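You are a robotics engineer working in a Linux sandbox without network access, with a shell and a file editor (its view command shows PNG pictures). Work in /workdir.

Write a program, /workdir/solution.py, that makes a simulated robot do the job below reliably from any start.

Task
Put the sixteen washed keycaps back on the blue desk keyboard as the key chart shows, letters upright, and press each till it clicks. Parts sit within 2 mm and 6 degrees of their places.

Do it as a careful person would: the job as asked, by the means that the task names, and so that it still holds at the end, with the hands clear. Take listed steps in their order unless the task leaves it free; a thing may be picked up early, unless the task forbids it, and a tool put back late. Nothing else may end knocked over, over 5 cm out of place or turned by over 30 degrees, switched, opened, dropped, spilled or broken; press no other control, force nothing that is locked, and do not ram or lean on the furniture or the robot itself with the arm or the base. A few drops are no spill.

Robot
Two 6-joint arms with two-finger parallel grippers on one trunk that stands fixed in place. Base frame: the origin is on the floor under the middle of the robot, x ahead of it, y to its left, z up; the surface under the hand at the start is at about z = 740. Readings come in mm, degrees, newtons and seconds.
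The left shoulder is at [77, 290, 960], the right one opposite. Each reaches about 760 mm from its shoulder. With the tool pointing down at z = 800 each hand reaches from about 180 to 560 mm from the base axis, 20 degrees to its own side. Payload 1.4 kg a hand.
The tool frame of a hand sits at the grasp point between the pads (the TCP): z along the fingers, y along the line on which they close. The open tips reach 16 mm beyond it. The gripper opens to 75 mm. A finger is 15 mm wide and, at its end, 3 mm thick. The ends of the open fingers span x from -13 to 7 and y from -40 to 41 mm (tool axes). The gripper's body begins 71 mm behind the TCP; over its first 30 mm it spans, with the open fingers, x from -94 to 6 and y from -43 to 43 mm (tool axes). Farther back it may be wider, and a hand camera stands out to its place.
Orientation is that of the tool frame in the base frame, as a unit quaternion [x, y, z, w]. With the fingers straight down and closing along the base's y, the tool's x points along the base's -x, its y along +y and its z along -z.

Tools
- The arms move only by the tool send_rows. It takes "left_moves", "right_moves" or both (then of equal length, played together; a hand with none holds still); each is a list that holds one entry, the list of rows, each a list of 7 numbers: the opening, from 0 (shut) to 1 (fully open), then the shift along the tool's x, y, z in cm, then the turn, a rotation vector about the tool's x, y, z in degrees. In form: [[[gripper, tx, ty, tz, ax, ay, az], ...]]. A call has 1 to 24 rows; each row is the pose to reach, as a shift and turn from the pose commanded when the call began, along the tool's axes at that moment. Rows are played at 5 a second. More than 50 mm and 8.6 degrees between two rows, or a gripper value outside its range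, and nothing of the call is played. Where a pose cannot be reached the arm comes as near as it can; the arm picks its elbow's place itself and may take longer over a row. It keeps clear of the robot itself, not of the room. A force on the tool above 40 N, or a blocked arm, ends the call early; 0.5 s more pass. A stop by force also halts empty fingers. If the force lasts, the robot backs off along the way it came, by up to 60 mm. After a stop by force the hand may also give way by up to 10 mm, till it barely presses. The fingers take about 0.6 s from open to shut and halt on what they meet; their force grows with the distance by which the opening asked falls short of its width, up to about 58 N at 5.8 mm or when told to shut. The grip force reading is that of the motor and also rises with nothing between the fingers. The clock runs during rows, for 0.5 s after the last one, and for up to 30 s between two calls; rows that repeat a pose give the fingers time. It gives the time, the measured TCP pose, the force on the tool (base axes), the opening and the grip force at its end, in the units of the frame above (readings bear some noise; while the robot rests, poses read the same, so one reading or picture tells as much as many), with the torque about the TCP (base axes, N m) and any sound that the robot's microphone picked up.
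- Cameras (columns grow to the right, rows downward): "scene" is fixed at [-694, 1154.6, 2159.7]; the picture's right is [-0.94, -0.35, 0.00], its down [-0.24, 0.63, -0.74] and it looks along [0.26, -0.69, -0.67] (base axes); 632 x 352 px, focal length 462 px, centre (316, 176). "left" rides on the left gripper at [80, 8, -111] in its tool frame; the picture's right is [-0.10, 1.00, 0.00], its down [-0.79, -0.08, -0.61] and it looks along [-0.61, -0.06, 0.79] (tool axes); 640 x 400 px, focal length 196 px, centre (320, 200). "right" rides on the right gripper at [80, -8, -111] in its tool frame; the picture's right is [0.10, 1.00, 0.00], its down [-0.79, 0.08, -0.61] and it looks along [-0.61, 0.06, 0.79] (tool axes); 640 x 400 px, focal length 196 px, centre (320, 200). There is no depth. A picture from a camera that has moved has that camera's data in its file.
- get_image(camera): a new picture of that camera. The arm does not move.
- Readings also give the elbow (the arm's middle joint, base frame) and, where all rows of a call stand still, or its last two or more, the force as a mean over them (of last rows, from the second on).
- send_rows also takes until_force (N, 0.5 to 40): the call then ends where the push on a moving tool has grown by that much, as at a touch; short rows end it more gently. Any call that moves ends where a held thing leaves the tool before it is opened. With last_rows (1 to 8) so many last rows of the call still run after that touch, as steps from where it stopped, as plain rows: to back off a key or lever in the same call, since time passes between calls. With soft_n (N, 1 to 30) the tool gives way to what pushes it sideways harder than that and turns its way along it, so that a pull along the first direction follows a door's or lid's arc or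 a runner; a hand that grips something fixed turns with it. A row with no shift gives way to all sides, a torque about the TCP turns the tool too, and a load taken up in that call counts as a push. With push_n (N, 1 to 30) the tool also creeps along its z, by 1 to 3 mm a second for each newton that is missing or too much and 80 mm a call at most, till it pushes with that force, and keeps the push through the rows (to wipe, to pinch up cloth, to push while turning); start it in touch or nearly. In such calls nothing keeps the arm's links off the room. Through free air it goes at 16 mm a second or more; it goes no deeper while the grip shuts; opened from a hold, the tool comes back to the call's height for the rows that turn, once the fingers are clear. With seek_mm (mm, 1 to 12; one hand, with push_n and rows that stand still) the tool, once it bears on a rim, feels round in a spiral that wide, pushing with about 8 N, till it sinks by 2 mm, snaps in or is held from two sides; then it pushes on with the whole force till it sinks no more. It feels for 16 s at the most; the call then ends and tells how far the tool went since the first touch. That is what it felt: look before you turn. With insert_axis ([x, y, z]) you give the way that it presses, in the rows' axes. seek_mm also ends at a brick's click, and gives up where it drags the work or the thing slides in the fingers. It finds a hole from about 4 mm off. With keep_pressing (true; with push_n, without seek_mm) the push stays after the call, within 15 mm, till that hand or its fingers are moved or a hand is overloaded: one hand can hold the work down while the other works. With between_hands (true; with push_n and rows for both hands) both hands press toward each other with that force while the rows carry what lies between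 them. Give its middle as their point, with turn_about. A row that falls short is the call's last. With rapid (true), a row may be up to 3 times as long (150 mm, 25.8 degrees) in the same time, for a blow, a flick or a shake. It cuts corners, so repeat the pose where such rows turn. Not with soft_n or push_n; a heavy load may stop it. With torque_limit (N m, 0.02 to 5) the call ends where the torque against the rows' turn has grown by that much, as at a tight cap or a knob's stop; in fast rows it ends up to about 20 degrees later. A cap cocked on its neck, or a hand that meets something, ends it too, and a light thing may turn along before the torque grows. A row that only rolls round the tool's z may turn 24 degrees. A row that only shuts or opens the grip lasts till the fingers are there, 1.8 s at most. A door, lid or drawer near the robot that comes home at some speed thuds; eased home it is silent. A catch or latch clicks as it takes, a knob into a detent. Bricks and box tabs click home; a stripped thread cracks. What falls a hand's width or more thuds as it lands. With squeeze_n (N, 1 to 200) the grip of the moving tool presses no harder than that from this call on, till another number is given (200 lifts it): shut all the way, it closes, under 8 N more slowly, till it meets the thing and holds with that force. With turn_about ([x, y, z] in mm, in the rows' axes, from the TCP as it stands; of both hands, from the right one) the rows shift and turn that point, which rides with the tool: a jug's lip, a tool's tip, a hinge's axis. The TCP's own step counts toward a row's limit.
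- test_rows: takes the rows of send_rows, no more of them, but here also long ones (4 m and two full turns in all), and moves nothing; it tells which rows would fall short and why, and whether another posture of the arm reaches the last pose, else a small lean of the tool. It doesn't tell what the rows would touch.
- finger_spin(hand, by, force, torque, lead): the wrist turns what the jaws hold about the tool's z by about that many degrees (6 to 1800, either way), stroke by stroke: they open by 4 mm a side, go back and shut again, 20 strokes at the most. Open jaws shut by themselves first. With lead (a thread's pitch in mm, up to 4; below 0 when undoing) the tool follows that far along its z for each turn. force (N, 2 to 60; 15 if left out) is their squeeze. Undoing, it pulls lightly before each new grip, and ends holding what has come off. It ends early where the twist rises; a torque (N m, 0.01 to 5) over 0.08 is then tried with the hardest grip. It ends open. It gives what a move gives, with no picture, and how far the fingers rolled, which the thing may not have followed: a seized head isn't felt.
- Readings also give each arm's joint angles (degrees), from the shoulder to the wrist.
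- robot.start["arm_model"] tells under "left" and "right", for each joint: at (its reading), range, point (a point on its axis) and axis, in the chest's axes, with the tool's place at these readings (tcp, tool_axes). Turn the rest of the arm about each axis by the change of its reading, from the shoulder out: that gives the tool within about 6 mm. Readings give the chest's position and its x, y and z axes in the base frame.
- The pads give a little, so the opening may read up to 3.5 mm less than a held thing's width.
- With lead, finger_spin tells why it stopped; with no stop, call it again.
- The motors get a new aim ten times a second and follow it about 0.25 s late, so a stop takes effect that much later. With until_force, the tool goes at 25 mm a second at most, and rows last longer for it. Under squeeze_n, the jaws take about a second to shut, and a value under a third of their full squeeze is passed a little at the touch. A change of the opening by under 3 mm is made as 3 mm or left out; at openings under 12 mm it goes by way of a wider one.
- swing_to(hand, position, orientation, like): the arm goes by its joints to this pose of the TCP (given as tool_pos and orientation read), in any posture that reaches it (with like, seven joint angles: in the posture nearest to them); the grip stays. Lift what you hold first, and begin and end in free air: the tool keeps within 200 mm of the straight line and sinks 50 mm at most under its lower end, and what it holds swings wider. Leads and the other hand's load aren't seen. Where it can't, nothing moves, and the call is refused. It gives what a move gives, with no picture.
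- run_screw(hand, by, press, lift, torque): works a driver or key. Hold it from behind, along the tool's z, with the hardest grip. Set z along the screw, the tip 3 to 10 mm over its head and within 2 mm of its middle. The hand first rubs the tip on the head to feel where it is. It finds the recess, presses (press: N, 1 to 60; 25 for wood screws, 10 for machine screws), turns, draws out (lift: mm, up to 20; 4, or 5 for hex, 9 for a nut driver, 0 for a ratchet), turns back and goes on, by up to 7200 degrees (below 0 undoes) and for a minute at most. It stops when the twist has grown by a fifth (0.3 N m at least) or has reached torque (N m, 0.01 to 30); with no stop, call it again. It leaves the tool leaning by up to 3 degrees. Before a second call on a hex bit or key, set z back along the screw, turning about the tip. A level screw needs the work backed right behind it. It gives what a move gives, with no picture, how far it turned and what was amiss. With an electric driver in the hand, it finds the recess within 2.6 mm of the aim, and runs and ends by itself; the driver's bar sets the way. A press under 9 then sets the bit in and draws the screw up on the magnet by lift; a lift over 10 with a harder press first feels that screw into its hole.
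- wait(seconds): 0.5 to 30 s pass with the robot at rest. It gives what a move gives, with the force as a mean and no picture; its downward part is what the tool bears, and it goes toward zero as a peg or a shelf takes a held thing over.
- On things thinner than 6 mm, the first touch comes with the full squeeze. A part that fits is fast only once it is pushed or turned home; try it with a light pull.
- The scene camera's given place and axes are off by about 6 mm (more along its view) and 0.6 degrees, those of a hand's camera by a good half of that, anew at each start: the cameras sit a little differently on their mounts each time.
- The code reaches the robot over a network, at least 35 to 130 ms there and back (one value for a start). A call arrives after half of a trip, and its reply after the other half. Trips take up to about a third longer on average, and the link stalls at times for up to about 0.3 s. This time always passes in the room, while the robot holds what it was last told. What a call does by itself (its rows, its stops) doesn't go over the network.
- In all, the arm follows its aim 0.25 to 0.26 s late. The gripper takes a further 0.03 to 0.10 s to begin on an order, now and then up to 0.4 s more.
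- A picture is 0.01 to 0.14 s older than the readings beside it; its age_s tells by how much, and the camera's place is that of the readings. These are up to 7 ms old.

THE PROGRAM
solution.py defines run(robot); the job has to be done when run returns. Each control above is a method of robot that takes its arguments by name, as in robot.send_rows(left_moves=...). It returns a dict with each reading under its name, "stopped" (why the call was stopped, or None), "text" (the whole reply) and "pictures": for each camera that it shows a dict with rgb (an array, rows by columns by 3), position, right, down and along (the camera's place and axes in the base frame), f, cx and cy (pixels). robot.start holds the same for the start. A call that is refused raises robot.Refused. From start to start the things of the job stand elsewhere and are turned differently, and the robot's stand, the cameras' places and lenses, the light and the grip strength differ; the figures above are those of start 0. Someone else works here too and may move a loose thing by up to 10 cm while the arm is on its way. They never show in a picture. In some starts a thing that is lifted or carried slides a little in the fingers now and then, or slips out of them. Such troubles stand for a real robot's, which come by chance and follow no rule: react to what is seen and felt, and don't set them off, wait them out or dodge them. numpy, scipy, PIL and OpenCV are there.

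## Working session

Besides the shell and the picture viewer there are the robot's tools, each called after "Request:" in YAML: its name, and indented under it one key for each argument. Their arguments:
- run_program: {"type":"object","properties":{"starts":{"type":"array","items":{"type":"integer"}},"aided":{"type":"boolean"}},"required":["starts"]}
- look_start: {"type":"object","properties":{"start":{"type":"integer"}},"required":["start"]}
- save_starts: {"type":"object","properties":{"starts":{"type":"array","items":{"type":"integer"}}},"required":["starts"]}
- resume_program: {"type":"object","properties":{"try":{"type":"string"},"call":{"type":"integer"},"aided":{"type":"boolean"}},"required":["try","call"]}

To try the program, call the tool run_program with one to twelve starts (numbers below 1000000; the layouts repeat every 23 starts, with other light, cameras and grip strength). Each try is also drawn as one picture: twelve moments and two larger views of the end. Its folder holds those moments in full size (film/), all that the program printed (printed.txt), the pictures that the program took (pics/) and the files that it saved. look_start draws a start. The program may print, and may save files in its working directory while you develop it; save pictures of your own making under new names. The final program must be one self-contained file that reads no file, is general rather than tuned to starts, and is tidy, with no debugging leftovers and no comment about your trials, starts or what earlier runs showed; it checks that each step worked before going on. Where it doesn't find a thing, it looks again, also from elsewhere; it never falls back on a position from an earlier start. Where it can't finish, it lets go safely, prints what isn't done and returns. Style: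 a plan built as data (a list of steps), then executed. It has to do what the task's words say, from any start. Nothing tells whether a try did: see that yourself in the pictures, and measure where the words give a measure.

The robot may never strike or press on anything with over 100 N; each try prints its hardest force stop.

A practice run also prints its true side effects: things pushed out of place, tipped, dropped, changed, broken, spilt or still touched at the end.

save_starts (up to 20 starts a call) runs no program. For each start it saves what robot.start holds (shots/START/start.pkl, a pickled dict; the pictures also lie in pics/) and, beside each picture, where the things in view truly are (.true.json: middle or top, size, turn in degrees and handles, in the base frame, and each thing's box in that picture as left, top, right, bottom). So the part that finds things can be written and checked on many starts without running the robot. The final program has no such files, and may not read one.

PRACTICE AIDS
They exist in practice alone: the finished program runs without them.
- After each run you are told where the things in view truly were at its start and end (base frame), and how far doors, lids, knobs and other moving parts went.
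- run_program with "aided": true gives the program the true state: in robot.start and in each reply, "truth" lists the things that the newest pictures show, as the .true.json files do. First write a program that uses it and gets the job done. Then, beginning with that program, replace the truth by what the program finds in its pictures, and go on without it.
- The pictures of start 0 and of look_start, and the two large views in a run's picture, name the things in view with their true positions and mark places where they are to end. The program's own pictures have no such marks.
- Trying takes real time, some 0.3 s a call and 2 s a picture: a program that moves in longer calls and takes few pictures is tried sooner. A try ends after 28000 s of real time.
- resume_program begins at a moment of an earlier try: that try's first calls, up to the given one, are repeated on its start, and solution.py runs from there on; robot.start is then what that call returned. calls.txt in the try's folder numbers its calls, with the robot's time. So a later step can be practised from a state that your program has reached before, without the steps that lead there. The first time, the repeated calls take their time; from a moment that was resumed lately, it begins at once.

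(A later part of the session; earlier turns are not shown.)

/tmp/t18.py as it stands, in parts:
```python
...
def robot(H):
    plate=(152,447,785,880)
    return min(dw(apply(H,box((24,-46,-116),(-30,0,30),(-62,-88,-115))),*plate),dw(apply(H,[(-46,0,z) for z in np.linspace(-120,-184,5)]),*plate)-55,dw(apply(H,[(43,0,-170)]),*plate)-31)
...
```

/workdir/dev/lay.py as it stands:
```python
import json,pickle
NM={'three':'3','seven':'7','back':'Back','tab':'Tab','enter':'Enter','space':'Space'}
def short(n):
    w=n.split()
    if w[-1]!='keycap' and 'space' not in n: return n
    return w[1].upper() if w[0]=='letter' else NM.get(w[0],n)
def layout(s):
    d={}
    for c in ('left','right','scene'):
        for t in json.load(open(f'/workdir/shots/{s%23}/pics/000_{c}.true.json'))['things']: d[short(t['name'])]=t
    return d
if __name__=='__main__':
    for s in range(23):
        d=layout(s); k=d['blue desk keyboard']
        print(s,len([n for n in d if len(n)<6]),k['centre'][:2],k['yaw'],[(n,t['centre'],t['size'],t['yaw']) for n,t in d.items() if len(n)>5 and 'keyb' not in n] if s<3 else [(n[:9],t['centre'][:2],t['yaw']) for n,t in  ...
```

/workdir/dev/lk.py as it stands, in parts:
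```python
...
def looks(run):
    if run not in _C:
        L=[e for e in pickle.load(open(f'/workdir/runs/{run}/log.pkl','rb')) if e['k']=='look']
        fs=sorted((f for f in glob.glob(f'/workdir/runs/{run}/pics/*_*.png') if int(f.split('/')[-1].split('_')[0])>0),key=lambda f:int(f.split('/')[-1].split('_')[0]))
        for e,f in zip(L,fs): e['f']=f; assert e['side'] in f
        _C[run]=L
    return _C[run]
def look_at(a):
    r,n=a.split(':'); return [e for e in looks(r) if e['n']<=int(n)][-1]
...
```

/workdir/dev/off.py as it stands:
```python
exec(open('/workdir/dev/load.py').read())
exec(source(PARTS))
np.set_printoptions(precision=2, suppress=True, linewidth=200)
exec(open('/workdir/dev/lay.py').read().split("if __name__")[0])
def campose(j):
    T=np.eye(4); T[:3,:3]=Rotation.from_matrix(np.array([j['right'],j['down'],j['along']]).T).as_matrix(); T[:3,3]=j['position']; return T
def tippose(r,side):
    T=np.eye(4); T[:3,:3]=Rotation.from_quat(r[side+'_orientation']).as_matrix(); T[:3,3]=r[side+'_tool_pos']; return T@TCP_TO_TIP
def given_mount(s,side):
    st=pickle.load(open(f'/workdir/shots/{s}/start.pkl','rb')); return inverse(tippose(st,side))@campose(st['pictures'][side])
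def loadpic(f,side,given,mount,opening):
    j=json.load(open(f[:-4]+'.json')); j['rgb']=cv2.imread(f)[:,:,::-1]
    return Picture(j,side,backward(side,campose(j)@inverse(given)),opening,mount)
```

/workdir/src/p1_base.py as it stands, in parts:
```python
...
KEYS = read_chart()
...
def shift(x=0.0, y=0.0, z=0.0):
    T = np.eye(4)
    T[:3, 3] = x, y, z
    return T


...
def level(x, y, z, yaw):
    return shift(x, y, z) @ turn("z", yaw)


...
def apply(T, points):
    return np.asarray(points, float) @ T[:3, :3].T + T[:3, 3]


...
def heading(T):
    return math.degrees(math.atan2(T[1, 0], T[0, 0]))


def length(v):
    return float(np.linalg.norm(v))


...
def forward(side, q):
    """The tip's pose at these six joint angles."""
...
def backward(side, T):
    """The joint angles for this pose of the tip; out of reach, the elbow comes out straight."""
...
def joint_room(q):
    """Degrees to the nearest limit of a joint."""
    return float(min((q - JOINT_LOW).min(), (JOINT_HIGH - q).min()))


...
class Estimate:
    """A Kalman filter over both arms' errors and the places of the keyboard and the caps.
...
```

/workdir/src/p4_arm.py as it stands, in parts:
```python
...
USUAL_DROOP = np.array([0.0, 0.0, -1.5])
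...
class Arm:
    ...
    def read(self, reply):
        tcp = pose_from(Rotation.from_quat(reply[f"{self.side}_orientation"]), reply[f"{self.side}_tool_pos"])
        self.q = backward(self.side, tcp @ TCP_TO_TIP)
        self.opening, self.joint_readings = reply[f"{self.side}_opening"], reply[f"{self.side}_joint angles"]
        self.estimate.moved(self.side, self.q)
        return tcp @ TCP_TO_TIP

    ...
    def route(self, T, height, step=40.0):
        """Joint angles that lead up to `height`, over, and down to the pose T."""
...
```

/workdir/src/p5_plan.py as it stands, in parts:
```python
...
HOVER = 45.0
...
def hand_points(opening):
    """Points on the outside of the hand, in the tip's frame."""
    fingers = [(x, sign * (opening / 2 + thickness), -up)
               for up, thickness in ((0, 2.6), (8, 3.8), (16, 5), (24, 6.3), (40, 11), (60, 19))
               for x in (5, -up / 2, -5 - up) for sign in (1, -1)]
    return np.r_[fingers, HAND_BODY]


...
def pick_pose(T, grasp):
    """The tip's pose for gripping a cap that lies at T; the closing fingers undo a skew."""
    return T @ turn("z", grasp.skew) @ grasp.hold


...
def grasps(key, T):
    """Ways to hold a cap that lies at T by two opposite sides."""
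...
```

```bash
cd /workdir && cat src/p3_scene.py; cat dev/debug.py dev/sh.sh dev/build.py
```

```text
# ---------------------------------------------------------------- what the pictures have shown

WORK_AREA = ((140, 740), (-500, 500))
MAP_FRAME, MAP_HALF, MAP_SCALE = shift(440, 0, TABLE), (400, 600), 0.2
BOARD_BOX = box((-BOARD_HALF[0], BOARD_HALF[0]), (-BOARD_HALF[1], BOARD_HALF[1]), (TABLE - KEY_TOPS, -8))
KEYS_BOX = box((-141, 141), (-46, 46), (0,))
SIDE_TILT = 90 + math.degrees(math.atan2(CAP_TAPER, CAP_HEIGHT))
RESTS = (np.eye(4), turn("x", 180), turn("x", SIDE_TILT), turn("y", SIDE_TILT))  # on its base, top, side or end

Blob = namedtuple("Blob", "place size mask")


def on_table(key, T):
    """The same pose, raised or lowered till the cap touches the table."""
    return shift(z=TABLE - apply(T, cap_corners(key))[:, 2].min()) @ T


def middle(T):
    """The middle of a cap with this pose."""
    return apply(T, (0, 0, CAP_HEIGHT / 2))


def tilt(T):
    return math.degrees(math.acos(max(-1.0, min(1.0, T[2, 2]))))


def upright(T):
    return tilt(T) < 30


class Scene:
    """The keyboard, the caps that lie on the table, bare table, and spots where something unread lies."""

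    def __init__(self):
        self.estimate = Estimate()
        self.has_keyboard = False
        self.seated = set()
        self.on_stem = set()  # caps that were last seen on their stems, clicked or not
        self.lying = set()
        self.unread = []
        self.bare = np.zeros([2 * round(half * MAP_SCALE) + 1 for half in MAP_HALF[::-1]], bool)

    def pose(self, name):
        return self.estimate.pose(name)

    def place(self, name):
        """Where the cap is, or was last."""
        return middle(self.pose(name))[:2]

    def astray(self):
        """The caps that were seen once, but are neither on their stems nor known to stand upright."""
        standing = {name for name in self.lying if upright(self.pose(name))}
        return [name for name in WASHED if name in self.estimate.placed and name not in self.seated | self.on_stem | standing]

    def slot(self, key):
        """The cap's pose when it is home."""
        return self.pose("keyboard") @ shift(key.x, key.y, -CAP_HEIGHT)

    def camera(self, picture):
        return self.estimate.tip(picture.side, picture.q) @ picture.mount

    def in_camera(self, picture, T):
        return inverse(self.camera(picture)) @ T

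    def is_bare(self, points):
        """Whether the table under each point has been seen bare."""
        x, y = (np.asarray(points)[..., :2] - MAP_FRAME[:2, 3]).T * MAP_SCALE
        rows, columns = self.bare.shape
        return self.bare[np.clip(np.rint(rows // 2 - y), 0, rows - 1).astype(int),
                         np.clip(np.rint(columns // 2 + x), 0, columns - 1).astype(int)]

    def see_keyboard(self, picture, search=True):
        """Fix the keyboard from its legends; with `search`, wherever in the picture it may be."""
        missing = set(WASHED) - self.seated

        def guesses():
            if self.has_keyboard:
                yield self.pose("keyboard"), False
            if search:
                yield from ((T, True) for T in keyboard_guesses(picture, self.camera(picture), missing))

        for T, anew in guesses():
            match = locate_keyboard(picture, self.in_camera(picture, T), missing, 12 if anew else 8)
            if match and (not anew or len(match[0]) >= 10) and self.estimate.see(picture, "keyboard", T, *match, 0.3):
                self.has_keyboard = True
                return True
        return False

    def see_stems(self, picture):
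        """Note which caps show on their stems, in a picture in which the keyboard has been fixed."""
        visible = picture.open_view(10)
        for key in (KEYS[name] for name in WASHED if name not in self.lying):
            top = self.in_camera(picture, self.slot(key) @ shift(z=CAP_HEIGHT))
            if not picture.shows(top, visible, 0.8):
                continue
            if key.legend is None:
                bar, row = (picture.rectify(picture.grey, top @ shift(y=y), (30, 4), 1) for y in (0, KEY_PITCH))
                score = np.percentile(bar, 25) / max(np.percentile(row, 85), 1.0)
            else:
                score = find_legend(picture, top, key, 3)[0]
            if score > 0.72:
                self.on_stem.add(key.name)
            elif score < 0.5:
                self.on_stem.discard(key.name)

    def table_view(self, picture):
        """A mask of the pixels that neither the hand nor the keyboard hides."""
        board = picture.outline(self.in_camera(picture, self.pose("keyboard")), np.r_[BOARD_BOX, KEYS_BOX])
        return picture.open_view() & 1 - grow(board, 2)

    def map_table(self, picture):
        """Note where the picture shows the table bare, and where it shows something on it."""
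        frame = self.in_camera(picture, MAP_FRAME)
        view, warm = self.table_view(picture), grow(picture.warm(), 1)
        y, x = np.indices(self.bare.shape) / MAP_SCALE
        near = np.hypot(x - MAP_HALF[0] - inverse(frame)[0, 3], MAP_HALF[1] - y - inverse(frame)[1, 3])
        seen = (picture.rectify(view, frame, MAP_HALF, MAP_SCALE) > 0) & (near < 1.3 * inverse(frame)[2, 3])
        self.bare[seen] = picture.rectify(warm, frame, MAP_HALF, MAP_SCALE)[seen] == 0

    def blobs(self, picture):
        """Patches of a cap's size that are not of the table's colour."""
        view = self.table_view(picture)
        warm = picture.warm() & view
        count, labels, stats, _ = cv2.connectedComponentsWithStats(warm)
        plane = self.in_camera(picture, shift(z=TABLE + CAP_HEIGHT / 2))
        for i in range(1, count):
            if not 15 < stats[i, cv2.CC_STAT_AREA] < 9000:
                continue
            mask = (labels == i).astype(np.uint8)
            place, sides, _ = cv2.minAreaRect(picture.on_plane(plane, pixels_of(mask)).astype(np.float32))
            if 9 < min(sides) < 55 and max(sides) < 150 and all(a < p < b for p, (a, b) in zip(place, WORK_AREA)):
                yield Blob(np.array(place), max(sides), grow(mask, 4) & view & (1 - grow(warm - mask, 1)))

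    def fit_resting(self, picture, key, T, mask, legend=True, rounds=8):
        """Fit a cap that keeps the same face on the table: cost and pose, both poses in the camera."""
        up = self.camera(picture)[2, :3] @ T[:3, :3]
        freedom = [(3, 0, 0, 0, 0, 0), (0, 3, 0, 0, 0, 0), (0, 0, 3, 0, 0, 0), (0, 0, 0, *(20 * up))]
        return fit_cap(picture, key, T, mask, freedom, legend and up[2] > 0.9, rounds)

    def fit_blob(self, picture, blob, key, rest, turns):
        """Fit the cap, tilted as `rest` and turned by about one of `turns`, to the blob."""
        def start(yaw):
            T = on_table(key, turn("z", yaw) @ rest)
            return self.in_camera(picture, shift(*(blob.place - middle(T)[:2])) @ T)

        starts = [self.fit_resting(picture, key, start(yaw), blob.mask, False, 0) for yaw in turns]
        return self.fit_resting(picture, key, min(starts, key=lambda fit: fit[0])[1], blob.mask, False)

    def read_blob(self, picture, blob):
        """The upright cap that this blob is and its pose in the camera, or None."""
        fits = []
        for half in {KEYS[name].half for name in WASHED}:
            keys = [KEYS[name] for name in WASHED if KEYS[name].half == half]
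            if -4 < blob.size - 2 * half < 16:
                turns = range(0, 90, 15) if half < 10 else range(0, 180, 10 if half < 30 else 4)
                fits.append((*self.fit_blob(picture, blob, keys[0], np.eye(4), turns), keys))
        for cost, T, keys in sorted(fits, key=lambda f: f[0]):
            if cost > 0.5:
                break
            if keys[0].legend is None:
                return keys[0], T
            (best, key, T), (second, _, _) = read_cap(picture, T, keys)[:2]
            if best > 0.75 and 1 - second > 1.5 * (1 - best):
                return key, T
        return None

    def read_fallen(self, picture, blob):
        """The stray cap that this blob is if it lies on its top or a side, and its pose in the camera, or None."""
        def distance(name):
            return length(self.place(name) - blob.place)

        if picture.load or any(distance(name) < 15 and upright(self.pose(name)) for name in self.lying):
            return None
        strays = sorted((name for name in self.astray() if distance(name) < 220), key=distance, reverse=True)
        for key in {KEYS[name].half: KEYS[name] for name in strays}.values():
            if -6 < blob.size - 2 * key.half < 16:
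                turns = range(0, 360, 15 if key.half < 30 else 5)
                standing, on_top, *on_side = (self.fit_blob(picture, blob, key, rest, turns) for rest in RESTS)
                if on_top[0] < 0.55 and hollowness(picture, key, on_top[1]) > 0.08:
                    return key, on_top[1]
                cost, T = min(on_side, key=first)
                if cost < min(0.5, 0.85 * standing[0], 0.85 * on_top[0]):
                    return key, T
        return None

    def see_cap(self, picture, key, T, mask):
        """Fix a cap on the table, given its rough pose in the camera."""
        cost, T = self.fit_resting(picture, key, T, mask)
        if cost > 0.6:
            return False
        seen = self.camera(picture) @ T
        if key.name in self.lying and (key.legend is None or not upright(seen)):
            alike = [turn("z", yaw) for yaw in range(0, 360, 90 if key.half < 10 else 180)]
            same = min(alike, key=lambda U: length(between(self.pose(key.name), seen @ U)[3:]))
            T, seen = T @ same, seen @ same
        points = cap_corners(key)[:4] * 0.4 + (0, 0, CAP_HEIGHT / 2)
        if not self.estimate.see(picture, key.name, on_table(key, seen), points, picture.project(T, points), 0.5):
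            return False
        self.lying = {name for name in self.lying if length(self.place(name) - self.place(key.name)) > 9} | {key.name}
        return True

    def legible(self, picture, place):
        return picture.sharpness(self.in_camera(picture, shift(*place, TABLE + CAP_HEIGHT))) > 0.72

    def see_table(self, picture):
        """Read the caps that show well enough, and note the other blobs; give the names that were read."""
        self.map_table(picture)
        read = set()
        for blob in self.blobs(picture):
            reading = None
            if self.legible(picture, blob.place):
                reading = self.read_blob(picture, blob)
                if reading is None or reading[0].legend is None:
                    reading = self.read_fallen(picture, blob) or reading
            if reading and reading[0].name not in self.seated and self.see_cap(picture, *reading, blob.mask):
                read.add(reading[0].name)
            elif all(length(blob.place - spot) > 20 for spot in self.unread):
                self.unread.append(blob.place)
        around = box((-5, 0, 5), (-5, 0, 5), (0,))[:, :2]
        self.lying = {name for name in self.lying if not self.is_bare(self.place(name) + around).all()}
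        self.unread = [spot for spot in self.unread if not self.is_bare(spot + around).all()
                       and all(length(spot - self.place(name)) > 20 for name in self.lying)]
        self.on_stem -= read
        return read

    def track_cap(self, picture, key):
        """Fix a cap that should still be within a few millimetres of its known place."""
        T = self.in_camera(picture, self.pose(key.name))
        view, warm = self.table_view(picture), picture.warm()
        near = picture.outline(T, cap_corners(key, 4))
        _, labels = cv2.connectedComponents(warm & view)
        counts = np.bincount(labels[(near & warm & view) > 0], minlength=1)
        mask = (labels == counts.argmax()).astype(np.uint8) & warm
        mask = grow(mask, 4) & grow(near, 6) & view & (1 - grow(warm - mask, 1))
        return counts.max() > 40 and self.see_cap(picture, key, T, mask)


# ======== development instrumentation ========
import pickle as _pk, time as _time, traceback as _tb, functools as _ft
np.set_printoptions(precision=2, suppress=True, linewidth=220)
_OUT = open('out.txt', 'w'); _LOG = []; _S = dict(n=0, t=0, truth={}, pic=0)
def P(*a): print('[%d %.0fs]' % (_S['n'], _S['t']), *a, file=_OUT, flush=True)
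_NM = {'three': '3', 'seven': '7', 'back': 'Back', 'tab': 'Tab', 'enter': 'Enter', 'space': 'Space', 'blue': 'keyboard'}
def _short(n):
    w = n.split(); return w[1].upper() if w[0] == 'letter' else _NM.get(w[0], n)
class _Robot:
    def __init__(s, r): s._r = r; s.start = r.start; s.Refused = r.Refused
    def __getattr__(s, k):
        f = getattr(s._r, k)
        def g(**kw):
            if _S['n'] > MAXCALLS: raise RuntimeError('too many calls')
            r = f(**kw); _S['n'] += 1
            if 'time' in r: _S['t'] = r['time']
            if r.get('truth'): _S['truth'] = {_short(t['name']): t for t in r['truth']}
            ex = [l for l in r['text'].split('\n') if l and not l.startswith(('left joints', 'right joints', 'left_', 'right_', 'chest', 'head', 'time', 'stops so'))] if k == 'send_rows' else []
            if ex: P('   !', ex)
            _S['reply'] = r if k == 'send_rows' else _S.get('reply')
            return r
        return g
def _wrap(cls, name, before=None, after=None):
    f = getattr(cls, name, None)
    if f is None: return
    @_ft.wraps(f)
    def g(s, *a, **k):
        if before: before(s, *a, **k)
        try: r = f(s, *a, **k)
        except Trouble as e:
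            if cls is not Arm and not getattr(e, 'told', 0): P('  X', name, type(e).__name__, e); e.told = 1
            raise
        if after: after(s, r, *a, **k)
        return r
    setattr(cls, name, g)
def _tr(n):
    t = _S['truth'].get(n); return t and (t['centre'], t['yaw'], t['tilt'], t['foot_top_z'])
def _g(g): return '%s p%d s%d w%d' % (g.side, g.pitch, g.skew, g.width)
def _look(s, r):
    r.n = _S['n']; _LOG.append(dict(k='look', n=_S['n'], side=s.side, q=s.q, opening=s.opening, mount=s.mount, tip=s.tip(), truth=_S['truth'], step=_S.get('step'), load=s.load and (s.load.key.name, s.load.pose),
        board=s.estimate.pose('keyboard') if 'keyboard' in s.estimate.placed else None, seated=set(_S['job'].scene.seated)))
_wrap(Arm, 'look', after=_look)
def _settled(s, r, T, tolerance=0, tries=0, point=(0, 0, 0)): P('    settle', r, apply(s.tip(), point) - apply(T, point), 'droop', s.droop)
_wrap(Arm, 'settle', after=_settled)
_wrap(Arm, 'push', after=lambda s, r, T, force, **k: P('    push', force, 'off', s.tip()[:3, 3] - T[:3, 3], 'F', _S['reply'][s.side + '_contact_force'], 'open', s.opening, s.clicked))
_wrap(Estimate, 'feel', before=lambda s, side, q, point, height: P('    feel h %.2f est %.2f' % (height - TABLE, apply(s.tip(side, q), point)[2] - TABLE)))
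_see = Estimate.see
def _see2(s, picture, name, rough, points, pixels, noise):
    rel = lambda: inverse(s.pose(name)) @ s.tip(picture.side, picture.q)
    a = rel() if name in s.placed else None
    r = _see(s, picture, name, rough, points, pixels, noise)
    _LOG.append(dict(k='see', n=picture.n, name=name, points=points, pixels=pixels, ok=r, pose=s.pose(name) if name in s.placed else None, tip=s.tip(picture.side, picture.q)))
    if a is not None and (name == 'keyboard' or _S.get('step') == name or not r): P('    see', name, len(points), r, 'tip change', rel()[:3, 3] - a[:3, 3], '%.2f deg' % length(between(a, rel())[3:]))
    return r
Estimate.see = _see2
_wrap(Job, '__init__', before=lambda s, robot: _S.update(job=s))
_wrap(Job, 'view', after=lambda s, r, side, T: P(' view', side, T[:3, 3].round(), round(heading(T @ DOWN)), r[1], 'lying', len(s.scene.lying), 'unread', len(s.scene.unread), _tr(_S.get('step')) or ''))
_wrap(Job, 'measure_fingers', after=lambda s, r, side: P('mount', side, s.arms[side].mount[:3, 3] + (2, 0, 16)))
def _seat(s, name, limit):
    _S['step'] = name
    if name not in s.scene.seated: P('== seat', name, limit)
_wrap(Job, 'seat', before=_seat)
_wrap(Planner, 'next_move', after=lambda s, r, key, *a: P('  move %.1f' % r.cost, r.action, _g(r.grasp), 'stem' if r.goal is None else (r.goal[:3, 3].round().tolist(), round(tilt(r.goal)))))
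_wrap(Job, 'pick', before=lambda s, arm, key, g: P('  pick', key.name, _g(g), s.scene.pose(key.name)[:3, 3].round(), round(heading(s.scene.pose(key.name))), 'tilt', round(tilt(s.scene.pose(key.name)))))
_wrap(Job, 'grip', after=lambda s, r, arm, key, g: P('    grip', arm.opening, None if r is None else between(inverse(g.hold), r)))
def _chk(s, arm, picture): _S['before'] = arm.load.pose
_wrap(Job, 'check_load', before=_chk, after=lambda s, r, arm, picture: P('    load', between(_S['before'], arm.load.pose)[:2], arm.opening))
_wrap(Job, 'set_down', before=lambda s, arm, goal, *a: P('  set down', goal[:3, 3].round(), round(heading(goal))))
_wrap(Job, 'push_home', before=lambda s, arm, key, held: (P('  insert' if arm.load else '  press'), _S.update(ins=arm.load)), after=lambda s, r, arm, key, held: P('  OK', key.name))
_wrap(Job, 'drag', before=lambda s, arm, key, m: P('  drag', _g(m.grasp), s.scene.pose(key.name)[:2, 3].round(), m.goal[:2, 3].round()))
_wrap(Job, 'sight_keyboard', before=lambda s, arm: P('  sight'))
_wrap(Job, 'inspect', before=lambda s: P('== seat inspect'), after=lambda s, r: P('inspected', sorted(set(WASHED) - s.scene.seated)))
_wrap(Arm, 'anchor', after=lambda s, r: P('    anchor', s.command_known))
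for _n in 'line_up hover_over find_keyboard let_go press insert carry'.split(): _wrap(Job, _n)
def _rel(s, arm, room):
    if room < 3 and CHECK and arm.load:
        key, g, held, _ = arm.load; p = arm.look()
        ok = s.scene.see_keyboard(p, search=False)
        P('    seated vs held', ok, between(s.scene.slot(key), arm.tip() @ held), 'prior', between(s.scene.slot(key), arm.tip() @ _S['ins'].pose)[:3], _tr(key.name))
        _LOG.append(dict(k='seated', n=p.n, name=key.name, grasp=tuple(g), held=held, prior=_S['ins'].pose, true=inverse(arm.tip()) @ s.scene.slot(key)))
_wrap(Job, 'release', before=_rel)
CHECK = False; MAXCALLS = 1400
_run = run
def run(robot):
    t = _time.time()
    try: _run(_Robot(robot))
    except Exception: P(_tb.format_exc()); print('CRASH')
    P('done', 'real %.0f' % (_time.time() - t), 'missing', [n for n in WASHED if n not in _S['job'].scene.seated]); _pk.dump(_LOG, open('log.pkl', 'wb'))
#!/bin/bash
awk -v a=$2 -v b=$3 '{n=substr($1,2)+0; if(n>=a&&n<=b) print}' /workdir/runs/$1/out.txt | grep -v "${5:-see }" | sed -E 's/ +/ /g; s/ [0-9]+s\]/]/; s/droop.*//' | cut -c1-${4:-150}
exec(open('/workdir/dev/load.py').read())
s=source(PARTS)
if 'final' not in sys.argv:
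    s+=open('/workdir/dev/debug.py').read()
    for f in sys.argv[1:]: s+='\n'+open(f).read()
open('/workdir/solution.py','w').write(s); compile(s,'s','exec'); print(len(s.split('\n')),'lines')
```

```bash
cd /workdir && ls runs | tail -10; dev/sh.sh 023_start8 548 600 260
```

```text
021_start4
022_start4
023_start12
023_start16
023_start20
023_start21
023_start3
023_start4
023_start8
023_start9
[548] settle True [-0.67 0.08 -0.07] 
[551] feel h 5.50 est 5.56
[551] grip 15.5 [-0.12 -0.02 -0. -0.14 -0.04 -0. ]
[552] insert
[555] load [ 0.69 -0. ] 15.5
[558] settle False [0.82 0.88 0.4 ] 
[559] load [-0.02 0. ] 15.5
[560] settle True [ 0.83 0.44 -0.34] 
[561] push 6 off [ 0.36 -0.33 0.14] F [2.6, -1.4, 5.1] open 15.2 False
[562] ! ['heard: snap']
[562] push 12 off [-0.09 -0.75 -1.59] F [-1.1, 0.9, 10.0] open 15.2 True
[563] OK Tab
[566] == seat Enter inf
[566] move 4.4 insert left p33 s0 w18 stem
[566] pick Enter left p33 s0 w18 [654. 197. 740.] -17 tilt 0
[568] ! ['stopped in row 14 (left hand): the arm was blocked (hand on something outside); the commanded pose is now the measured one']
[568] X hover_over Trouble stopped in row 14 (left hand): the arm was blocked (hand on something outside); the commanded pose is now the measured one
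[569] move 6.4 insert left p33 s0 w18 stem
[569] pick Enter left p33 s0 w18 [654. 197. 740.] -17 tilt 0
[570] ! ['stopped in row 6 (left hand): the arm was blocked (hand on something outside); the commanded pose is now the measured one']
[570] X hover_over Trouble stopped in row 6 (left hand): the arm was blocked (hand on something outside); the commanded pose is now the measured one
[571] move 8.4 insert left p33 s0 w18 stem
[571] pick Enter left p33 s0 w18 [654. 197. 740.] -17 tilt 0
[572] ! ['stopped in row 6 (left hand): the arm was blocked (hand on something outside); the commanded pose is now the measured one']
[572] X hover_over Trouble stopped in row 6 (left hand): the arm was blocked (hand on something outside); the commanded pose is now the measured one
[573] move 10.4 insert left p33 s0 w18 stem
[573] pick Enter left p33 s0 w18 [654. 197. 740.] -17 tilt 0
[574] ! ['stopped in row 7 (left hand): the arm was blocked (hand on something outside); the commanded pose is now the measured one']
[574] X hover_over Trouble stopped in row 7 (left hand): the arm was blocked (hand on something outside); the commanded pose is now the measured one
[575] move 6.2 drag left p30 s0 w0 ([600.0, 152.0, 740.0], 0)
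[575] drag left p30 s0 w0 [654. 197.] [600. 152.]
[576] ! ['stopped in row 24 (left hand): the arm was blocked; the commanded pose is now the measured one']
[576] X hover_over Trouble stopped in row 24 (left hand): the arm was blocked; the commanded pose is now the measured one
[576] move 6.5 drag left p30 s0 w0 ([619.0, 258.0, 740.0], 0)
[576] drag left p30 s0 w0 [654. 197.] [619. 258.]
[577] anchor True
[579] ! ['heard: pop', 'stopped in row 12 (left hand): the held thing left the tool; the commanded pose is now the measured one']
[579] X hover_over Trouble stopped in row 12 (left hand): the held thing left the tool; the commanded pose is now the measured one
[579] move 8.2 drag left p30 s0 w0 ([600.0, 152.0, 740.0], 0)
[579] drag left p30 s0 w0 [654. 197.] [600. 152.]
[580] anchor True
[585] settle True [-1.16 -1.06 -0.28] 
[589] settle False [2.31 0.38 1.35] 
[591] settle True [0.43 1.19 0.08] 
[592] settle False [-0.19 -0.76 2.02] 
[593] settle True [ 1.15 0.16 -0.71] 
[594] settle False [4.29 6.98 3.31] 
[595] settle False [8.73 7.26 2.47] 
[599] view left [492. 211. 840.] 75 False lying 4 unread 8 ([642.0, 157.0, 745.0], 6.0, 0, [740.0, 751.0])
```

```bash
cd /workdir && ls runs/023_start8; sed -n '562,572p' runs/023_start8/calls.txt | cut -c1-400; cat dev/lk.py; ls runs/023_start8/pics | awk -F_ '{print $1}' | uniq | tr '\n' ' ' | tail -c 400
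```

```text
calls.txt
film
film.png
log.pkl
out.txt
pics
printed.txt
solution.py
562 1321.8 s send_rows
563 1325.6 s send_rows
564 1326.8 s send_rows
565 1330.2 s send_rows
566 1331.3 s send_rows
567 1336.4 s send_rows
568 1340.3 s send_rows
569 1341.5 s send_rows
570 1343.9 s send_rows
571 1345.2 s send_rows
572 1347.8 s send_rows
import glob,pickle,json,cv2
_C={}
def looks(run):
    if run not in _C:
        L=[e for e in pickle.load(open(f'/workdir/runs/{run}/log.pkl','rb')) if e['k']=='look']
        fs=sorted((f for f in glob.glob(f'/workdir/runs/{run}/pics/*_*.png') if int(f.split('/')[-1].split('_')[0])>0),key=lambda f:int(f.split('/')[-1].split('_')[0]))
        for e,f in zip(L,fs): e['f']=f; assert e['side'] in f
        _C[run]=L
    return _C[run]
def look_at(a):
    r,n=a.split(':'); return [e for e in looks(r) if e['n']<=int(n)][-1]
def pic(e):
    j=json.load(open(e['f'][:-4]+'.json')); j['rgb']=cv2.imread(e['f'])[:,:,::-1]
    return Picture(j,e['side'],e['q'],e['opening'],e['mount'],e['load'] and Load(KEYS[e['load'][0]],None,e['load'][1],e['opening']))
662 665 668 671 674 677 682 685 688 691 694 697 700 704 707 710 713 716 719 722 725 728 734 737 740 743 746 749 752 756 760 763 767 771 775 779 782 785 788 791 794 798 802 806 810 813 816 819 822 825 830 834 838 842 846 851 854 857 860 863 866 869 872 875 878 881 885 890 893 896 899 902 905 908 911 914 917 921 925 928 931 934 937 940 943 947 950 956 960 964 967 971 974 979 982 986 989 992 995 999 
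```

```bash
cd /workdir && cat dev/m.py | head -30; ls runs/023_start8/film | head -20; python3 dev/m.py 1 2 - 023_start8:555 023_start8:559 023_start8:582 023_start8:599
```

```text
import sys,numpy as np
exec(open('/workdir/dev/lk.py').read())
# montage: m.py scale cols crop(x0,y0,x1,y1|-) run:call ...
S=float(sys.argv[1]); cols=int(sys.argv[2]); crop=None if sys.argv[3]=='-' else list(map(int,sys.argv[3].split(','))); ims=[]
for a in sys.argv[4:]:
    e=look_at(a); im=cv2.imread(e['f'])
    if crop: im=im[crop[1]:crop[3],crop[0]:crop[2]]
    im=cv2.resize(im,None,fx=S,fy=S,interpolation=cv2.INTER_CUBIC if S>1 else cv2.INTER_AREA)
    cv2.putText(im,a.split(':')[0].replace('_start','s')+' %d'%e['n'],(3,14),0,0.5,(0,255,255),1); ims.append(im)
while len(ims)%cols: ims.append(ims[0]*0)
cv2.imwrite('/workdir/v/a.png',np.vstack([np.hstack(ims[i:i+cols]) for i in range(0,len(ims),cols)]))
00_0s.png
01_70s.png
02_118s.png
03_251s.png
04_395s.png
05_686s.png
06_850s.png
07_1167s.png
08_1439s.png
09_1970s.png
10_2305s.png
11_2605s.png
```

View /workdir/v/a.png

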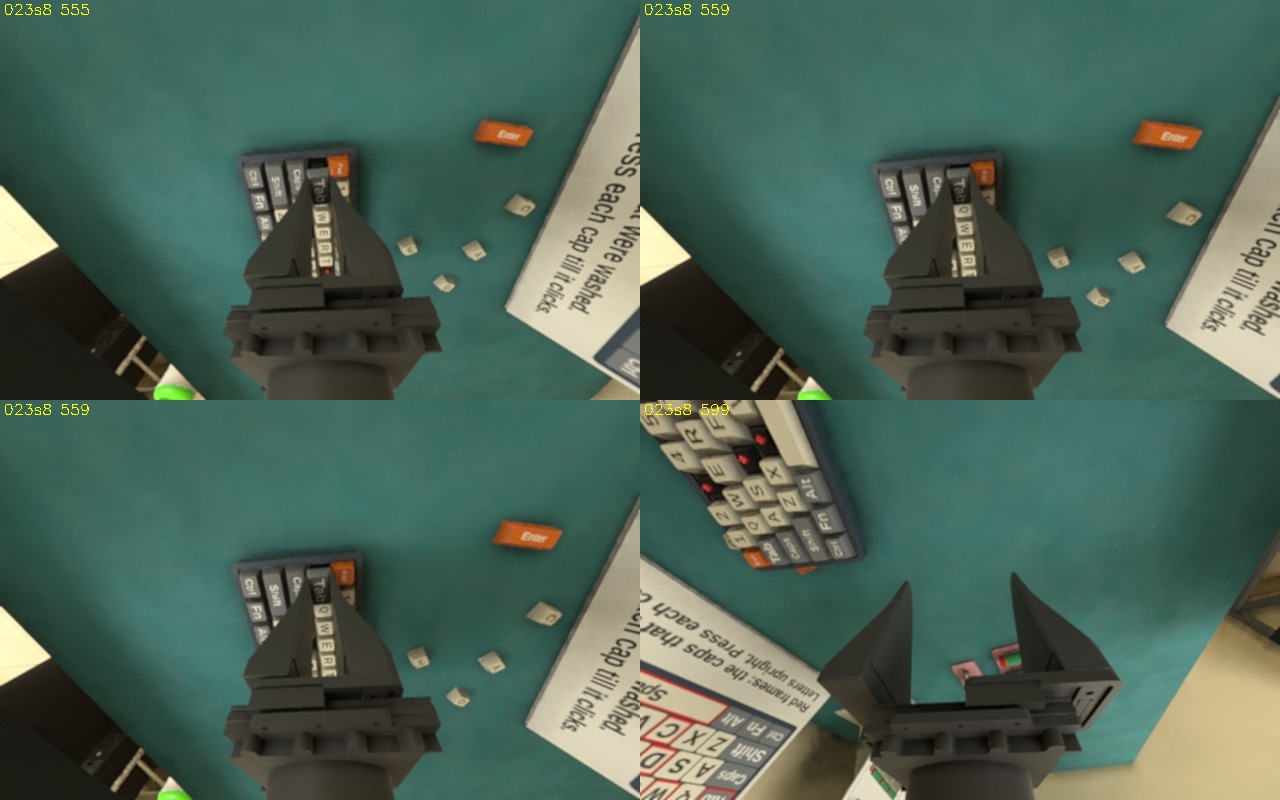

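```bash
cd /workdir && cat /tmp/t10.py | head -40; cat dev/load.py; dev/sh.sh 023_start8 530 553 200
```

```text
import sys
exec(open('/workdir/dev/off.py').read()); exec(open('/workdir/dev/lk.py').read())
old={}; exec(''.join(open('/workdir/src_v2/'+p).read() for p in PARTS[:4]).replace('@SHEET@',SHEET_PNG),old)
import collections,time
def scene_of(e):
    sc=Scene(); sc.estimate.put('keyboard',e['board']); sc.has_keyboard=True; sc.seated=e['seated']; sc.camera=lambda p:e['tip']@p.mount; return sc
if __name__=='__main__':
  R=[]
  for r in sys.argv[1:]:
    LK=[e for e in looks(r) if e['board'] is not None and not e['load']]
    for e in LK[:260:3]:
        p=pic(e); sc=scene_of(e)
        for b in sc.blobs(p):
            if not sc.legible(p,b.place): continue
            t=[(n,t) for n,t in e['truth'].items() if n in WASHED and length(np.array(t['centre'][:2])-b.place)<15 and t['tilt']<5]
            if not t or t[0][0]=='Space': continue
            n,t=t[0]; key=KEYS[n]; keys=[KEYS[k] for k in WASHED if KEYS[k].half==key.half]
            c,T=sc.fit_blob(p,b,key,np.eye(4),range(0,90,15) if key.half<10 else range(0,180,10))
            if c>0.5: continue
            row=[n]
            for f in (old['read_cap'],read_cap):
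                rd=f(p,T,keys); ok=rd[0][1].name==n and abs((heading(sc.camera(p)@rd[0][2])-t['yaw']+180)%360-180)<20
                row+=[ok,rd[0][0],rd[1][0]]
            R.append(row)
  A=np.array([r[1:] for r in R],float); print(len(A))
  for o in (0,3):
    ok,a,b=A[:,o:o+3].T; acc=(a>0.75)&(1-b>1.5*(1-a)); print('accepted',acc.sum(),'wrong accepted',(acc&(ok==0)).sum(),'wrong',(ok==0).sum(),[(R[i][0],round(a[i],2),round(b[i],2)) for i in np.nonzero(ok==0)[0]][:12], collections.Counter(R[i][0] for i in np.nonzero(~acc)[0]))
import base64,os,sys,pickle,glob,json
def source(parts):
    s=''.join(open(f'/workdir/src/{p}').read() for p in parts)
    b=base64.b64encode(open('/workdir/dev/sheet.png','rb').read()).decode()
    return s.replace('@SHEET@','\n'.join(b[i:i+116] for i in range(0,len(b),116)))
PARTS=sorted(p for p in os.listdir('/workdir/src') if p.startswith('p') and p.endswith('.py'))
[530] set down [360. 150. 740.] 88
[534] settle False [-0.31 -1.03 -3.04] 
[537] settle False [ 1.62 -0.28 1.22] 
[540] move 0.5 insert left p-12 s0 w18 stem
[542] pick Tab left p-12 s0 w18 [360. 150. 740.] 88 tilt 0
[546] settle True [-0.75 1.43 -1.39] 
[548] settle True [-0.67 0.08 -0.07] 
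[551] feel h 5.50 est 5.56
[551] grip 15.5 [-0.12 -0.02 -0. -0.14 -0.04 -0. ]
[552] insert
```

```bash
cd /workdir && cat > /tmp/a1.py <<'E'
exec(open('/workdir/dev/off.py').read()); exec(open('/workdir/dev/lk.py').read())
np.set_printoptions(precision=1,suppress=True,linewidth=200)
e=look_at('023_start8:559'); print(e['tip'][:3,3], e['q'], e['board'][:3,3], heading(e['board']))
est=Estimate()
class A(Arm):
    def __init__(s): s.side='left'; s.estimate=est; s.droop=USUAL_DROOP
a=A(); a.command=shift(z=790-e['tip'][2,3])@e['tip']
T=level(654,197,740,-17)
for g in grasps(KEYS['Enter'],T):
    if g.side=='left' and g.pitch==33 and joint_room(backward('left',pick_pose(T,g)))>0:
        h=shift(z=HOVER)@pick_pose(T,g); print('hover',h[:3,3],backward('left',h))
        for q in a.route(h,h[2,3]+5): 
            P=forward('left',q); pts=apply(P,hand_points(27)); print(q,P[:3,3],round(pts[:,2].min()))
E
python3 /tmp/a1.py
```

```text
[485.4 196.8 776.9] [ 23.9  55.   70.4  59.9 100.7 -71.1] [455.8  63.6 766. ] -94.17265937702872
hover [658.  195.8 793.2] [ 9.1 64.3 48.8 34.1 85.7 -6.6]
[ 23.9  51.1  72.   60.8 101.3 -69.8] [485.4 196.8 799.7] 799
[ 22.4  52.   69.3  59.   99.7 -63.5] [500.3 195.5 799.7] 798
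[ 20.9  53.1  66.6  57.   98.2 -57.2] [515.8 194.2 799.7] 797
[ 19.5  54.2  63.9  54.9  96.6 -50.9] [531.9 193.1 799.7] 797
[ 18.   55.4  61.2  52.7  95.  -44.6] [548.6 192.1 799.7] 796
[ 16.5  56.6  58.6  50.3  93.5 -38.2] [565.9 191.4 799.7] 796
[ 15.   58.   56.2  47.8  91.9 -31.9] [583.6 191.  799.7] 795
[ 13.5  59.4  53.9  45.   90.4 -25.6] [601.9 191.2 799.7] 795
[ 12.1  60.8  51.7  42.   88.8 -19.3] [620.4 191.9 799.7] 796
[ 10.6  62.3  49.8  38.8  87.3 -13. ] [639.2 193.4 799.7] 796
[ 9.1 63.9 48.  35.3 85.7 -6.6] [658.  195.8 799.7] 797
[ 9.1 64.2 48.6 34.4 85.7 -6.6] [658.  195.8 794.7] 792
```

```bash
cd /workdir && cat > /tmp/a2.py <<'E'
exec(open('/workdir/dev/off.py').read()); exec(open('/workdir/dev/lk.py').read())
import re
for r in sys.argv[1:]:
    L=[e for e in looks(r) if 'keyboard' in e['truth']]
    out=[]
    for a,b in zip(L,L[1:]):
        ta,tb=a['truth']['keyboard'],b['truth']['keyboard']
        d=length(np.array(ta['centre'][:2])-tb['centre'][:2]); dy=(tb['yaw']-ta['yaw']+180)%360-180
        if d>1.5 or abs(dy)>1.1:
            ld=a['load']
            out.append('%d-%d %s%s %.0fmm %.0fdeg'%(a['n'],b['n'],a['step'],'' if not ld else '(%s p%d)'%('row' if abs(ld[1][1,0])>.7 else 'col',math.degrees(math.asin(ld[1][0,2]))),d,dy))
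    print(r,len(L),'; '.join(out))
E
python3 /tmp/a2.py $(ls runs | grep ^023)
```

```text
023_start12 194 152-164 Tab(col p-19) 24mm -3deg; 234-245 Enter(col p-11) 2mm -1deg; 618-631 C(row p-19) 2mm 1deg
023_start16 358 257-267 D(row p-20) 3mm 2deg; 314-328 C(row p-19) 4mm 1deg; 408-420 3(row p-26) 2mm 1deg; 755-770 Enter(col p11) 4mm -2deg
023_start20 162 260-273 P(col p12) 2mm -1deg; 342-354 K(col p-12) 7mm 0deg; 639-652 R(row p-11) 5mm 2deg
023_start21 161 196-206 Back(col p-11) 2mm -1deg; 290-302 P(row p12) 99mm 12deg; 363-376 K(col p-27) 2mm 0deg; 645-655 Tab(col p12) 7mm 3deg
023_start3 173 153-165 Enter(col p-11) 2mm -1deg; 402-415 K(row p-26) 4mm -2deg; 713-722 M(row p-32) 2mm 0deg
023_start4 261 298-312 R(col p20) 8mm 0deg; 356-372 P(row p12) 6mm -1deg; 385-397 D(col p19) 4mm -1deg; 444-457 B(row p-10) 2mm 0deg
023_start8 336 185-196 Back(col p12) 3mm -2deg; 278-289 P(row p-19) 8mm -3deg; 351-363 G(col p11) 20mm 2deg; 559-584 Tab(col p12) 133mm -17deg; 590-599 Enter 16mm 5deg; 664-669 Y 2mm -1deg
023_start9 157 117-127 Back(col p-11) 2mm 0deg; 457-470 3(row p-19) 61mm -26deg; 698-710 C(row p-11) 15mm 8deg
```

```bash
cd /workdir && cat > dev/rel.py <<'E'
import numpy as np
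from scipy.spatial.transform import Rotation
MODE='@MODE@'; SIDE='@SIDE@'
def run(robot):
    s=SIDE; r=robot.start
    def show(tag,r):
        ex=[l for l in r['text'].split('\n') if l.startswith(('heard','stopped'))]
        print(tag,np.round(r[s+'_tool_pos'],1),'F',r[s+'_contact_force'],'open',r[s+'_opening'],'grip',r[s+'_grip_force'],ex)
    def kb():
        p=robot.get_image(camera=s)
        for t in p.get('truth',[]):
            if t['name'].startswith('blue'): print('   kb',t['centre'],t['yaw'],t['tilt'],t['foot_top_z'])
    def rows(op,ups,**k):
        R=Rotation.from_quat(r[s+'_orientation']).as_matrix()
        ops=np.broadcast_to(op,len(ups))
        return robot.send_rows(**{s+'_moves':[[[float(o)/75,*map(float,R.T@np.array([0,0,u/10])),0,0,0] for o,u in zip(ops,ups)]]},**k)
    show('start',r); kb(); o=r[s+'_opening']
    if MODE=='plain':
        show('open',rows(o+3.4,[0,0,0])); op=o+3.4
    if MODE=='soft':
        show('open',rows(o+3.4,[0,0,0],squeeze_n=1)); op=o+3.4
    if MODE=='small':
        show('open',rows(o+1.2,[0,0,0])); op=o+1.2
    for i in range(4):
        show('up',rows(op,[3,6,9])); kb()
E
sed "s/@MODE@/plain/; s/@SIDE@/left/" dev/rel.py > solution.py
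```

```text
(no output)
```

Request:
resume_program:
  try: "023_start8"
  call: 563
  aided: true

```text
start 8: the program ran to its end; ended at 1332 s after 10 calls; force stops 0; side effects: keys board is still touched; keys tab is still touched; picture: runs/024_start8/film.png
truly, at the start (base frame, mm): blue desk keyboard middle [480.0, 46.0, 753.0], turned -91.0 degrees; three keycap middle [577.0, 75.0, 745.0], turned -160.0 degrees; seven keycap middle [477.0, 278.0, 745.0], turned -124.0 degrees; back keycap middle [293.0, -148.0, 745.0], turned -97.0 degrees; tab keycap middle [623.0, -58.0, 745.0], turned 148.0 degrees; letter w keycap middle [357.0, 37.0, 745.0], turned 22.0 degrees; letter r keycap middle [520.0, 352.0, 745.0], turned -149.0 degrees; letter y keycap middle [657.0, 56.0, 745.0], turned 123.0 degrees; letter p keycap middle [520.0, -198.0, 745.0], turned -116.0 degrees; letter d keycap middle [629.0, 4.0, 745.0], turned -34.0 degrees; letter g keycap middle [317.0, -50.0, 745.0], turned -147.0 degrees; letter k keycap middle [460.0, -320.0, 745.0], turned 102.0 degrees; enter keycap middle [656.0, 193.0, 745.0], turned -17.0 degrees; letter c keycap middle [693.0, 113.0, 745.0], turned -122.0 degrees; letter b keycap middle [318.0, -98.0, 745.0], turned -103.0 degrees; letter m keycap middle [297.0, 225.0, 745.0], turned 59.0 degrees
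truly, at the end (base frame, mm): blue desk keyboard middle [454.0, 60.0, 757.0], turned -93.0 degrees; three keycap middle [577.0, 75.0, 745.0], turned -160.0 degrees; seven keycap middle [492.0, 58.0, 765.0], turned -94.0 degrees; back keycap middle [487.0, -65.0, 761.0], turned -93.0 degrees; tab keycap middle [479.0, 188.0, 768.0], turned -92.0 degrees; letter w keycap middle [477.0, 145.0, 767.0], turned -92.0 degrees; letter r keycap middle [476.0, 107.0, 766.0], turned -92.0 degrees; letter y keycap middle [657.0, 56.0, 745.0], turned 123.0 degrees; letter p keycap middle [470.0, -7.0, 763.0], turned -93.0 degrees; letter d keycap middle [629.0, 4.0, 745.0], turned -34.0 degrees; letter g keycap middle [456.0, 84.0, 765.0], turned -93.0 degrees; letter k keycap middle [453.0, 27.0, 764.0], turned -93.0 degrees; enter keycap middle [656.0, 193.0, 745.0], turned -17.0 degrees; letter c keycap middle [693.0, 113.0, 745.0], turned -122.0 degrees; letter b keycap middle [436.0, 75.0, 765.0], turned -93.0 degrees; letter m keycap middle [434.0, 37.0, 764.0], turned -93.0 degrees
start [487.3 188.8 776. ] F [-0.4, 0.5, 0.4] open 15.2 grip 13.9 []
   kb [458.0, 60.0, 753.0] -94.0 0 [740.0, 766.0]
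open [487.5 188.7 776. ] F [3.7, -1.4, 1.5] open 15.8 grip 0.1 []
up [486.3 188.5 776.9] F [2.3, -1.6, -3.2] open 15.8 grip 0.0 []
   kb [458.0, 60.0, 753.0] -94.0 0 [740.0, 766.0]
up [486.3 189.3 777. ] F [-0.5, 0.3, -5.5] open 15.8 grip 0.0 []
   kb [458.0, 60.0, 753.0] -94.0 0 [740.0, 766.0]
up [482.  190.5 779.5] F [1.7, 0.8, -7.0] open 16.0 grip 0.1 []
   kb [455.0, 61.0, 754.0] -93.0 0 [740.0, 768.0]
up [480.7 190.4 785.4] F [0.1, 0.1, -6.6] open 16.0 grip 0.1 []
   kb [454.0, 60.0, 757.0] -93.0 2 [740.0, 774.0]
```

```bash
cd /workdir && sed "s/@MODE@/soft/; s/@SIDE@/left/" dev/rel.py > solution.py
```

```text
(no output)
```

Request:
resume_program:
  try: "023_start8"
  call: 563
  aided: true

```text
start 8: the program ran to its end; ended at 1332 s after 10 calls; force stops 0; side effects: keys board is still touched; keys tab is still touched; picture: runs/025_start8/film.png
truly, at the start (base frame, mm): blue desk keyboard middle [480.0, 46.0, 753.0], turned -91.0 degrees; three keycap middle [577.0, 75.0, 745.0], turned -160.0 degrees; seven keycap middle [477.0, 278.0, 745.0], turned -124.0 degrees; back keycap middle [293.0, -148.0, 745.0], turned -97.0 degrees; tab keycap middle [623.0, -58.0, 745.0], turned 148.0 degrees; letter w keycap middle [357.0, 37.0, 745.0], turned 22.0 degrees; letter r keycap middle [520.0, 352.0, 745.0], turned -149.0 degrees; letter y keycap middle [657.0, 56.0, 745.0], turned 123.0 degrees; letter p keycap middle [520.0, -198.0, 745.0], turned -116.0 degrees; letter d keycap middle [629.0, 4.0, 745.0], turned -34.0 degrees; letter g keycap middle [317.0, -50.0, 745.0], turned -147.0 degrees; letter k keycap middle [460.0, -320.0, 745.0], turned 102.0 degrees; enter keycap middle [656.0, 193.0, 745.0], turned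 -17.0 degrees; letter c keycap middle [693.0, 113.0, 745.0], turned -122.0 degrees; letter b keycap middle [318.0, -98.0, 745.0], turned -103.0 degrees; letter m keycap middle [297.0, 225.0, 745.0], turned 59.0 degrees
truly, at the end (base frame, mm): blue desk keyboard middle [454.0, 60.0, 757.0], turned -93.0 degrees; three keycap middle [577.0, 75.0, 745.0], turned -160.0 degrees; seven keycap middle [492.0, 58.0, 765.0], turned -94.0 degrees; back keycap middle [487.0, -65.0, 761.0], turned -93.0 degrees; tab keycap middle [479.0, 188.0, 768.0], turned -92.0 degrees; letter w keycap middle [477.0, 145.0, 767.0], turned -92.0 degrees; letter r keycap middle [476.0, 107.0, 766.0], turned -92.0 degrees; letter y keycap middle [657.0, 56.0, 745.0], turned 123.0 degrees; letter p keycap middle [470.0, -7.0, 763.0], turned -93.0 degrees; letter d keycap middle [629.0, 4.0, 745.0], turned -34.0 degrees; letter g keycap middle [456.0, 84.0, 765.0], turned -93.0 degrees; letter k keycap middle [453.0, 27.0, 764.0], turned -93.0 degrees; enter keycap middle [656.0, 193.0, 745.0], turned -17.0 degrees; letter c keycap middle [693.0, 113.0, 745.0], turned -122.0 degrees; letter b keycap middle [436.0, 75.0, 765.0], turned -93.0 degrees; letter m keycap middle [434.0, 37.0, 764.0], turned -93.0 degrees
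start [487.3 188.8 776. ] F [-0.4, 0.5, 0.4] open 15.2 grip 13.9 []
   kb [458.0, 60.0, 753.0] -94.0 0 [740.0, 766.0]
open [487.5 188.7 776. ] F [3.7, -1.4, 1.5] open 15.8 grip 0.1 []
up [486.3 188.5 776.9] F [2.3, -1.6, -3.2] open 15.8 grip 0.0 []
   kb [458.0, 60.0, 753.0] -94.0 0 [740.0, 766.0]
up [486.3 189.3 777. ] F [-0.5, 0.3, -5.5] open 15.8 grip 0.0 []
   kb [458.0, 60.0, 753.0] -94.0 0 [740.0, 766.0]
up [482.  190.5 779.5] F [1.7, 0.8, -7.0] open 16.0 grip 0.1 []
   kb [455.0, 61.0, 754.0] -93.0 0 [740.0, 768.0]
up [480.7 190.4 785.4] F [0.1, 0.1, -6.6] open 16.0 grip 0.1 []
   kb [454.0, 60.0, 757.0] -93.0 2 [740.0, 774.0]
```

```bash
cd /workdir && sed "s/@MODE@/small/; s/@SIDE@/left/" dev/rel.py > solution.py
```

```text
(no output)
```

Request:
resume_program:
  try: "023_start8"
  call: 563
  aided: true

```text
start 8: the program ran to its end; ended at 1333 s after 10 calls; force stops 0; side effects: keys tab is still touched; keys tab does not stay where it was left; keys b does not stay where it was left; keys w does not stay where it was left; keys k does not stay where it was left; keys space does not stay where it was left; picture: runs/026_start8/film.png
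truly, at the start (base frame, mm): blue desk keyboard middle [480.0, 46.0, 753.0], turned -91.0 degrees; three keycap middle [577.0, 75.0, 745.0], turned -160.0 degrees; seven keycap middle [477.0, 278.0, 745.0], turned -124.0 degrees; back keycap middle [293.0, -148.0, 745.0], turned -97.0 degrees; tab keycap middle [623.0, -58.0, 745.0], turned 148.0 degrees; letter w keycap middle [357.0, 37.0, 745.0], turned 22.0 degrees; letter r keycap middle [520.0, 352.0, 745.0], turned -149.0 degrees; letter y keycap middle [657.0, 56.0, 745.0], turned 123.0 degrees; letter p keycap middle [520.0, -198.0, 745.0], turned -116.0 degrees; letter d keycap middle [629.0, 4.0, 745.0], turned -34.0 degrees; letter g keycap middle [317.0, -50.0, 745.0], turned -147.0 degrees; letter k keycap middle [460.0, -320.0, 745.0], turned 102.0 degrees; enter keycap middle [656.0, 193.0, 745.0], turned -17.0 degrees; letter c keycap middle [693.0, 113.0, 745.0], turned -122.0 degrees; letter b keycap middle [318.0, -98.0, 745.0], turned -103.0 degrees; letter m keycap middle [297.0, 225.0, 745.0], turned 59.0 degrees
truly, at the end (base frame, mm): blue desk keyboard middle [455.0, 60.0, 758.0], turned -93.0 degrees; three keycap middle [577.0, 75.0, 745.0], turned -160.0 degrees; seven keycap middle [493.0, 58.0, 766.0], turned -94.0 degrees; back keycap middle [487.0, -66.0, 761.0], turned -93.0 degrees; tab keycap middle [481.0, 187.0, 770.0], turned -93.0 degrees; letter w keycap middle [479.0, 144.0, 769.0], turned -93.0 degrees; letter r keycap middle [477.0, 106.0, 767.0], turned -93.0 degrees; letter y keycap middle [657.0, 56.0, 745.0], turned 123.0 degrees; letter p keycap middle [471.0, -8.0, 763.0], turned -93.0 degrees; letter d keycap middle [629.0, 4.0, 745.0], turned -34.0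 degrees; letter g keycap middle [456.0, 84.0, 766.0], turned -93.0 degrees; letter k keycap middle [453.0, 27.0, 764.0], turned -94.0 degrees; enter keycap middle [656.0, 193.0, 745.0], turned -17.0 degrees; letter c keycap middle [693.0, 113.0, 745.0], turned -122.0 degrees; letter b keycap middle [437.0, 75.0, 766.0], turned -93.0 degrees; letter m keycap middle [435.0, 37.0, 765.0], turned -93.0 degrees
start [487.3 188.8 776. ] F [-0.4, 0.5, 0.4] open 15.2 grip 13.9 []
   kb [458.0, 60.0, 753.0] -94.0 0 [740.0, 766.0]
open [487.3 188.8 776. ] F [0.5, 0.1, 1.3] open 15.2 grip 14.2 []
up [486.3 188.8 776.8] F [-1.7, 0.3, -3.3] open 15.2 grip 13.8 []
   kb [458.0, 60.0, 753.0] -94.0 0 [740.0, 766.0]
up [485.  189.5 777.1] F [0.2, 0.7, -5.3] open 15.2 grip 13.7 []
   kb [457.0, 60.0, 753.0] -94.0 0 [740.0, 766.0]
up [482.7 190.2 778.9] F [0.5, 0.9, -5.9] open 15.2 grip 13.5 []
   kb [456.0, 60.0, 754.0] -93.0 0 [740.0, 768.0]
up [481.5 189.3 787.4] F [-5.0, 1.8, -5.9] open 15.0 grip 12.6 []
   kb [455.0, 60.0, 758.0] -93.0 2 [740.0, 776.0]
```

```bash
cd /workdir && python3 - <<'E'
s=open('dev/rel.py').read()
s=s.replace("    for i in range(4):","""    if MODE=='slide':
        show('ease',rows(0,[0,0,0],squeeze_n=1)); op=0
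    if MODE=='back':
        show('open',rows(o+3.4,[0,0,0])); op=o+0.3
        show('back',rows(op,[0,0,0]))
    for i in range(4):""")
open('dev/rel.py','w').write(s)
E
sed "s/@MODE@/slide/; s/@SIDE@/left/" dev/rel.py > solution.py
```

```text
(no output)
```

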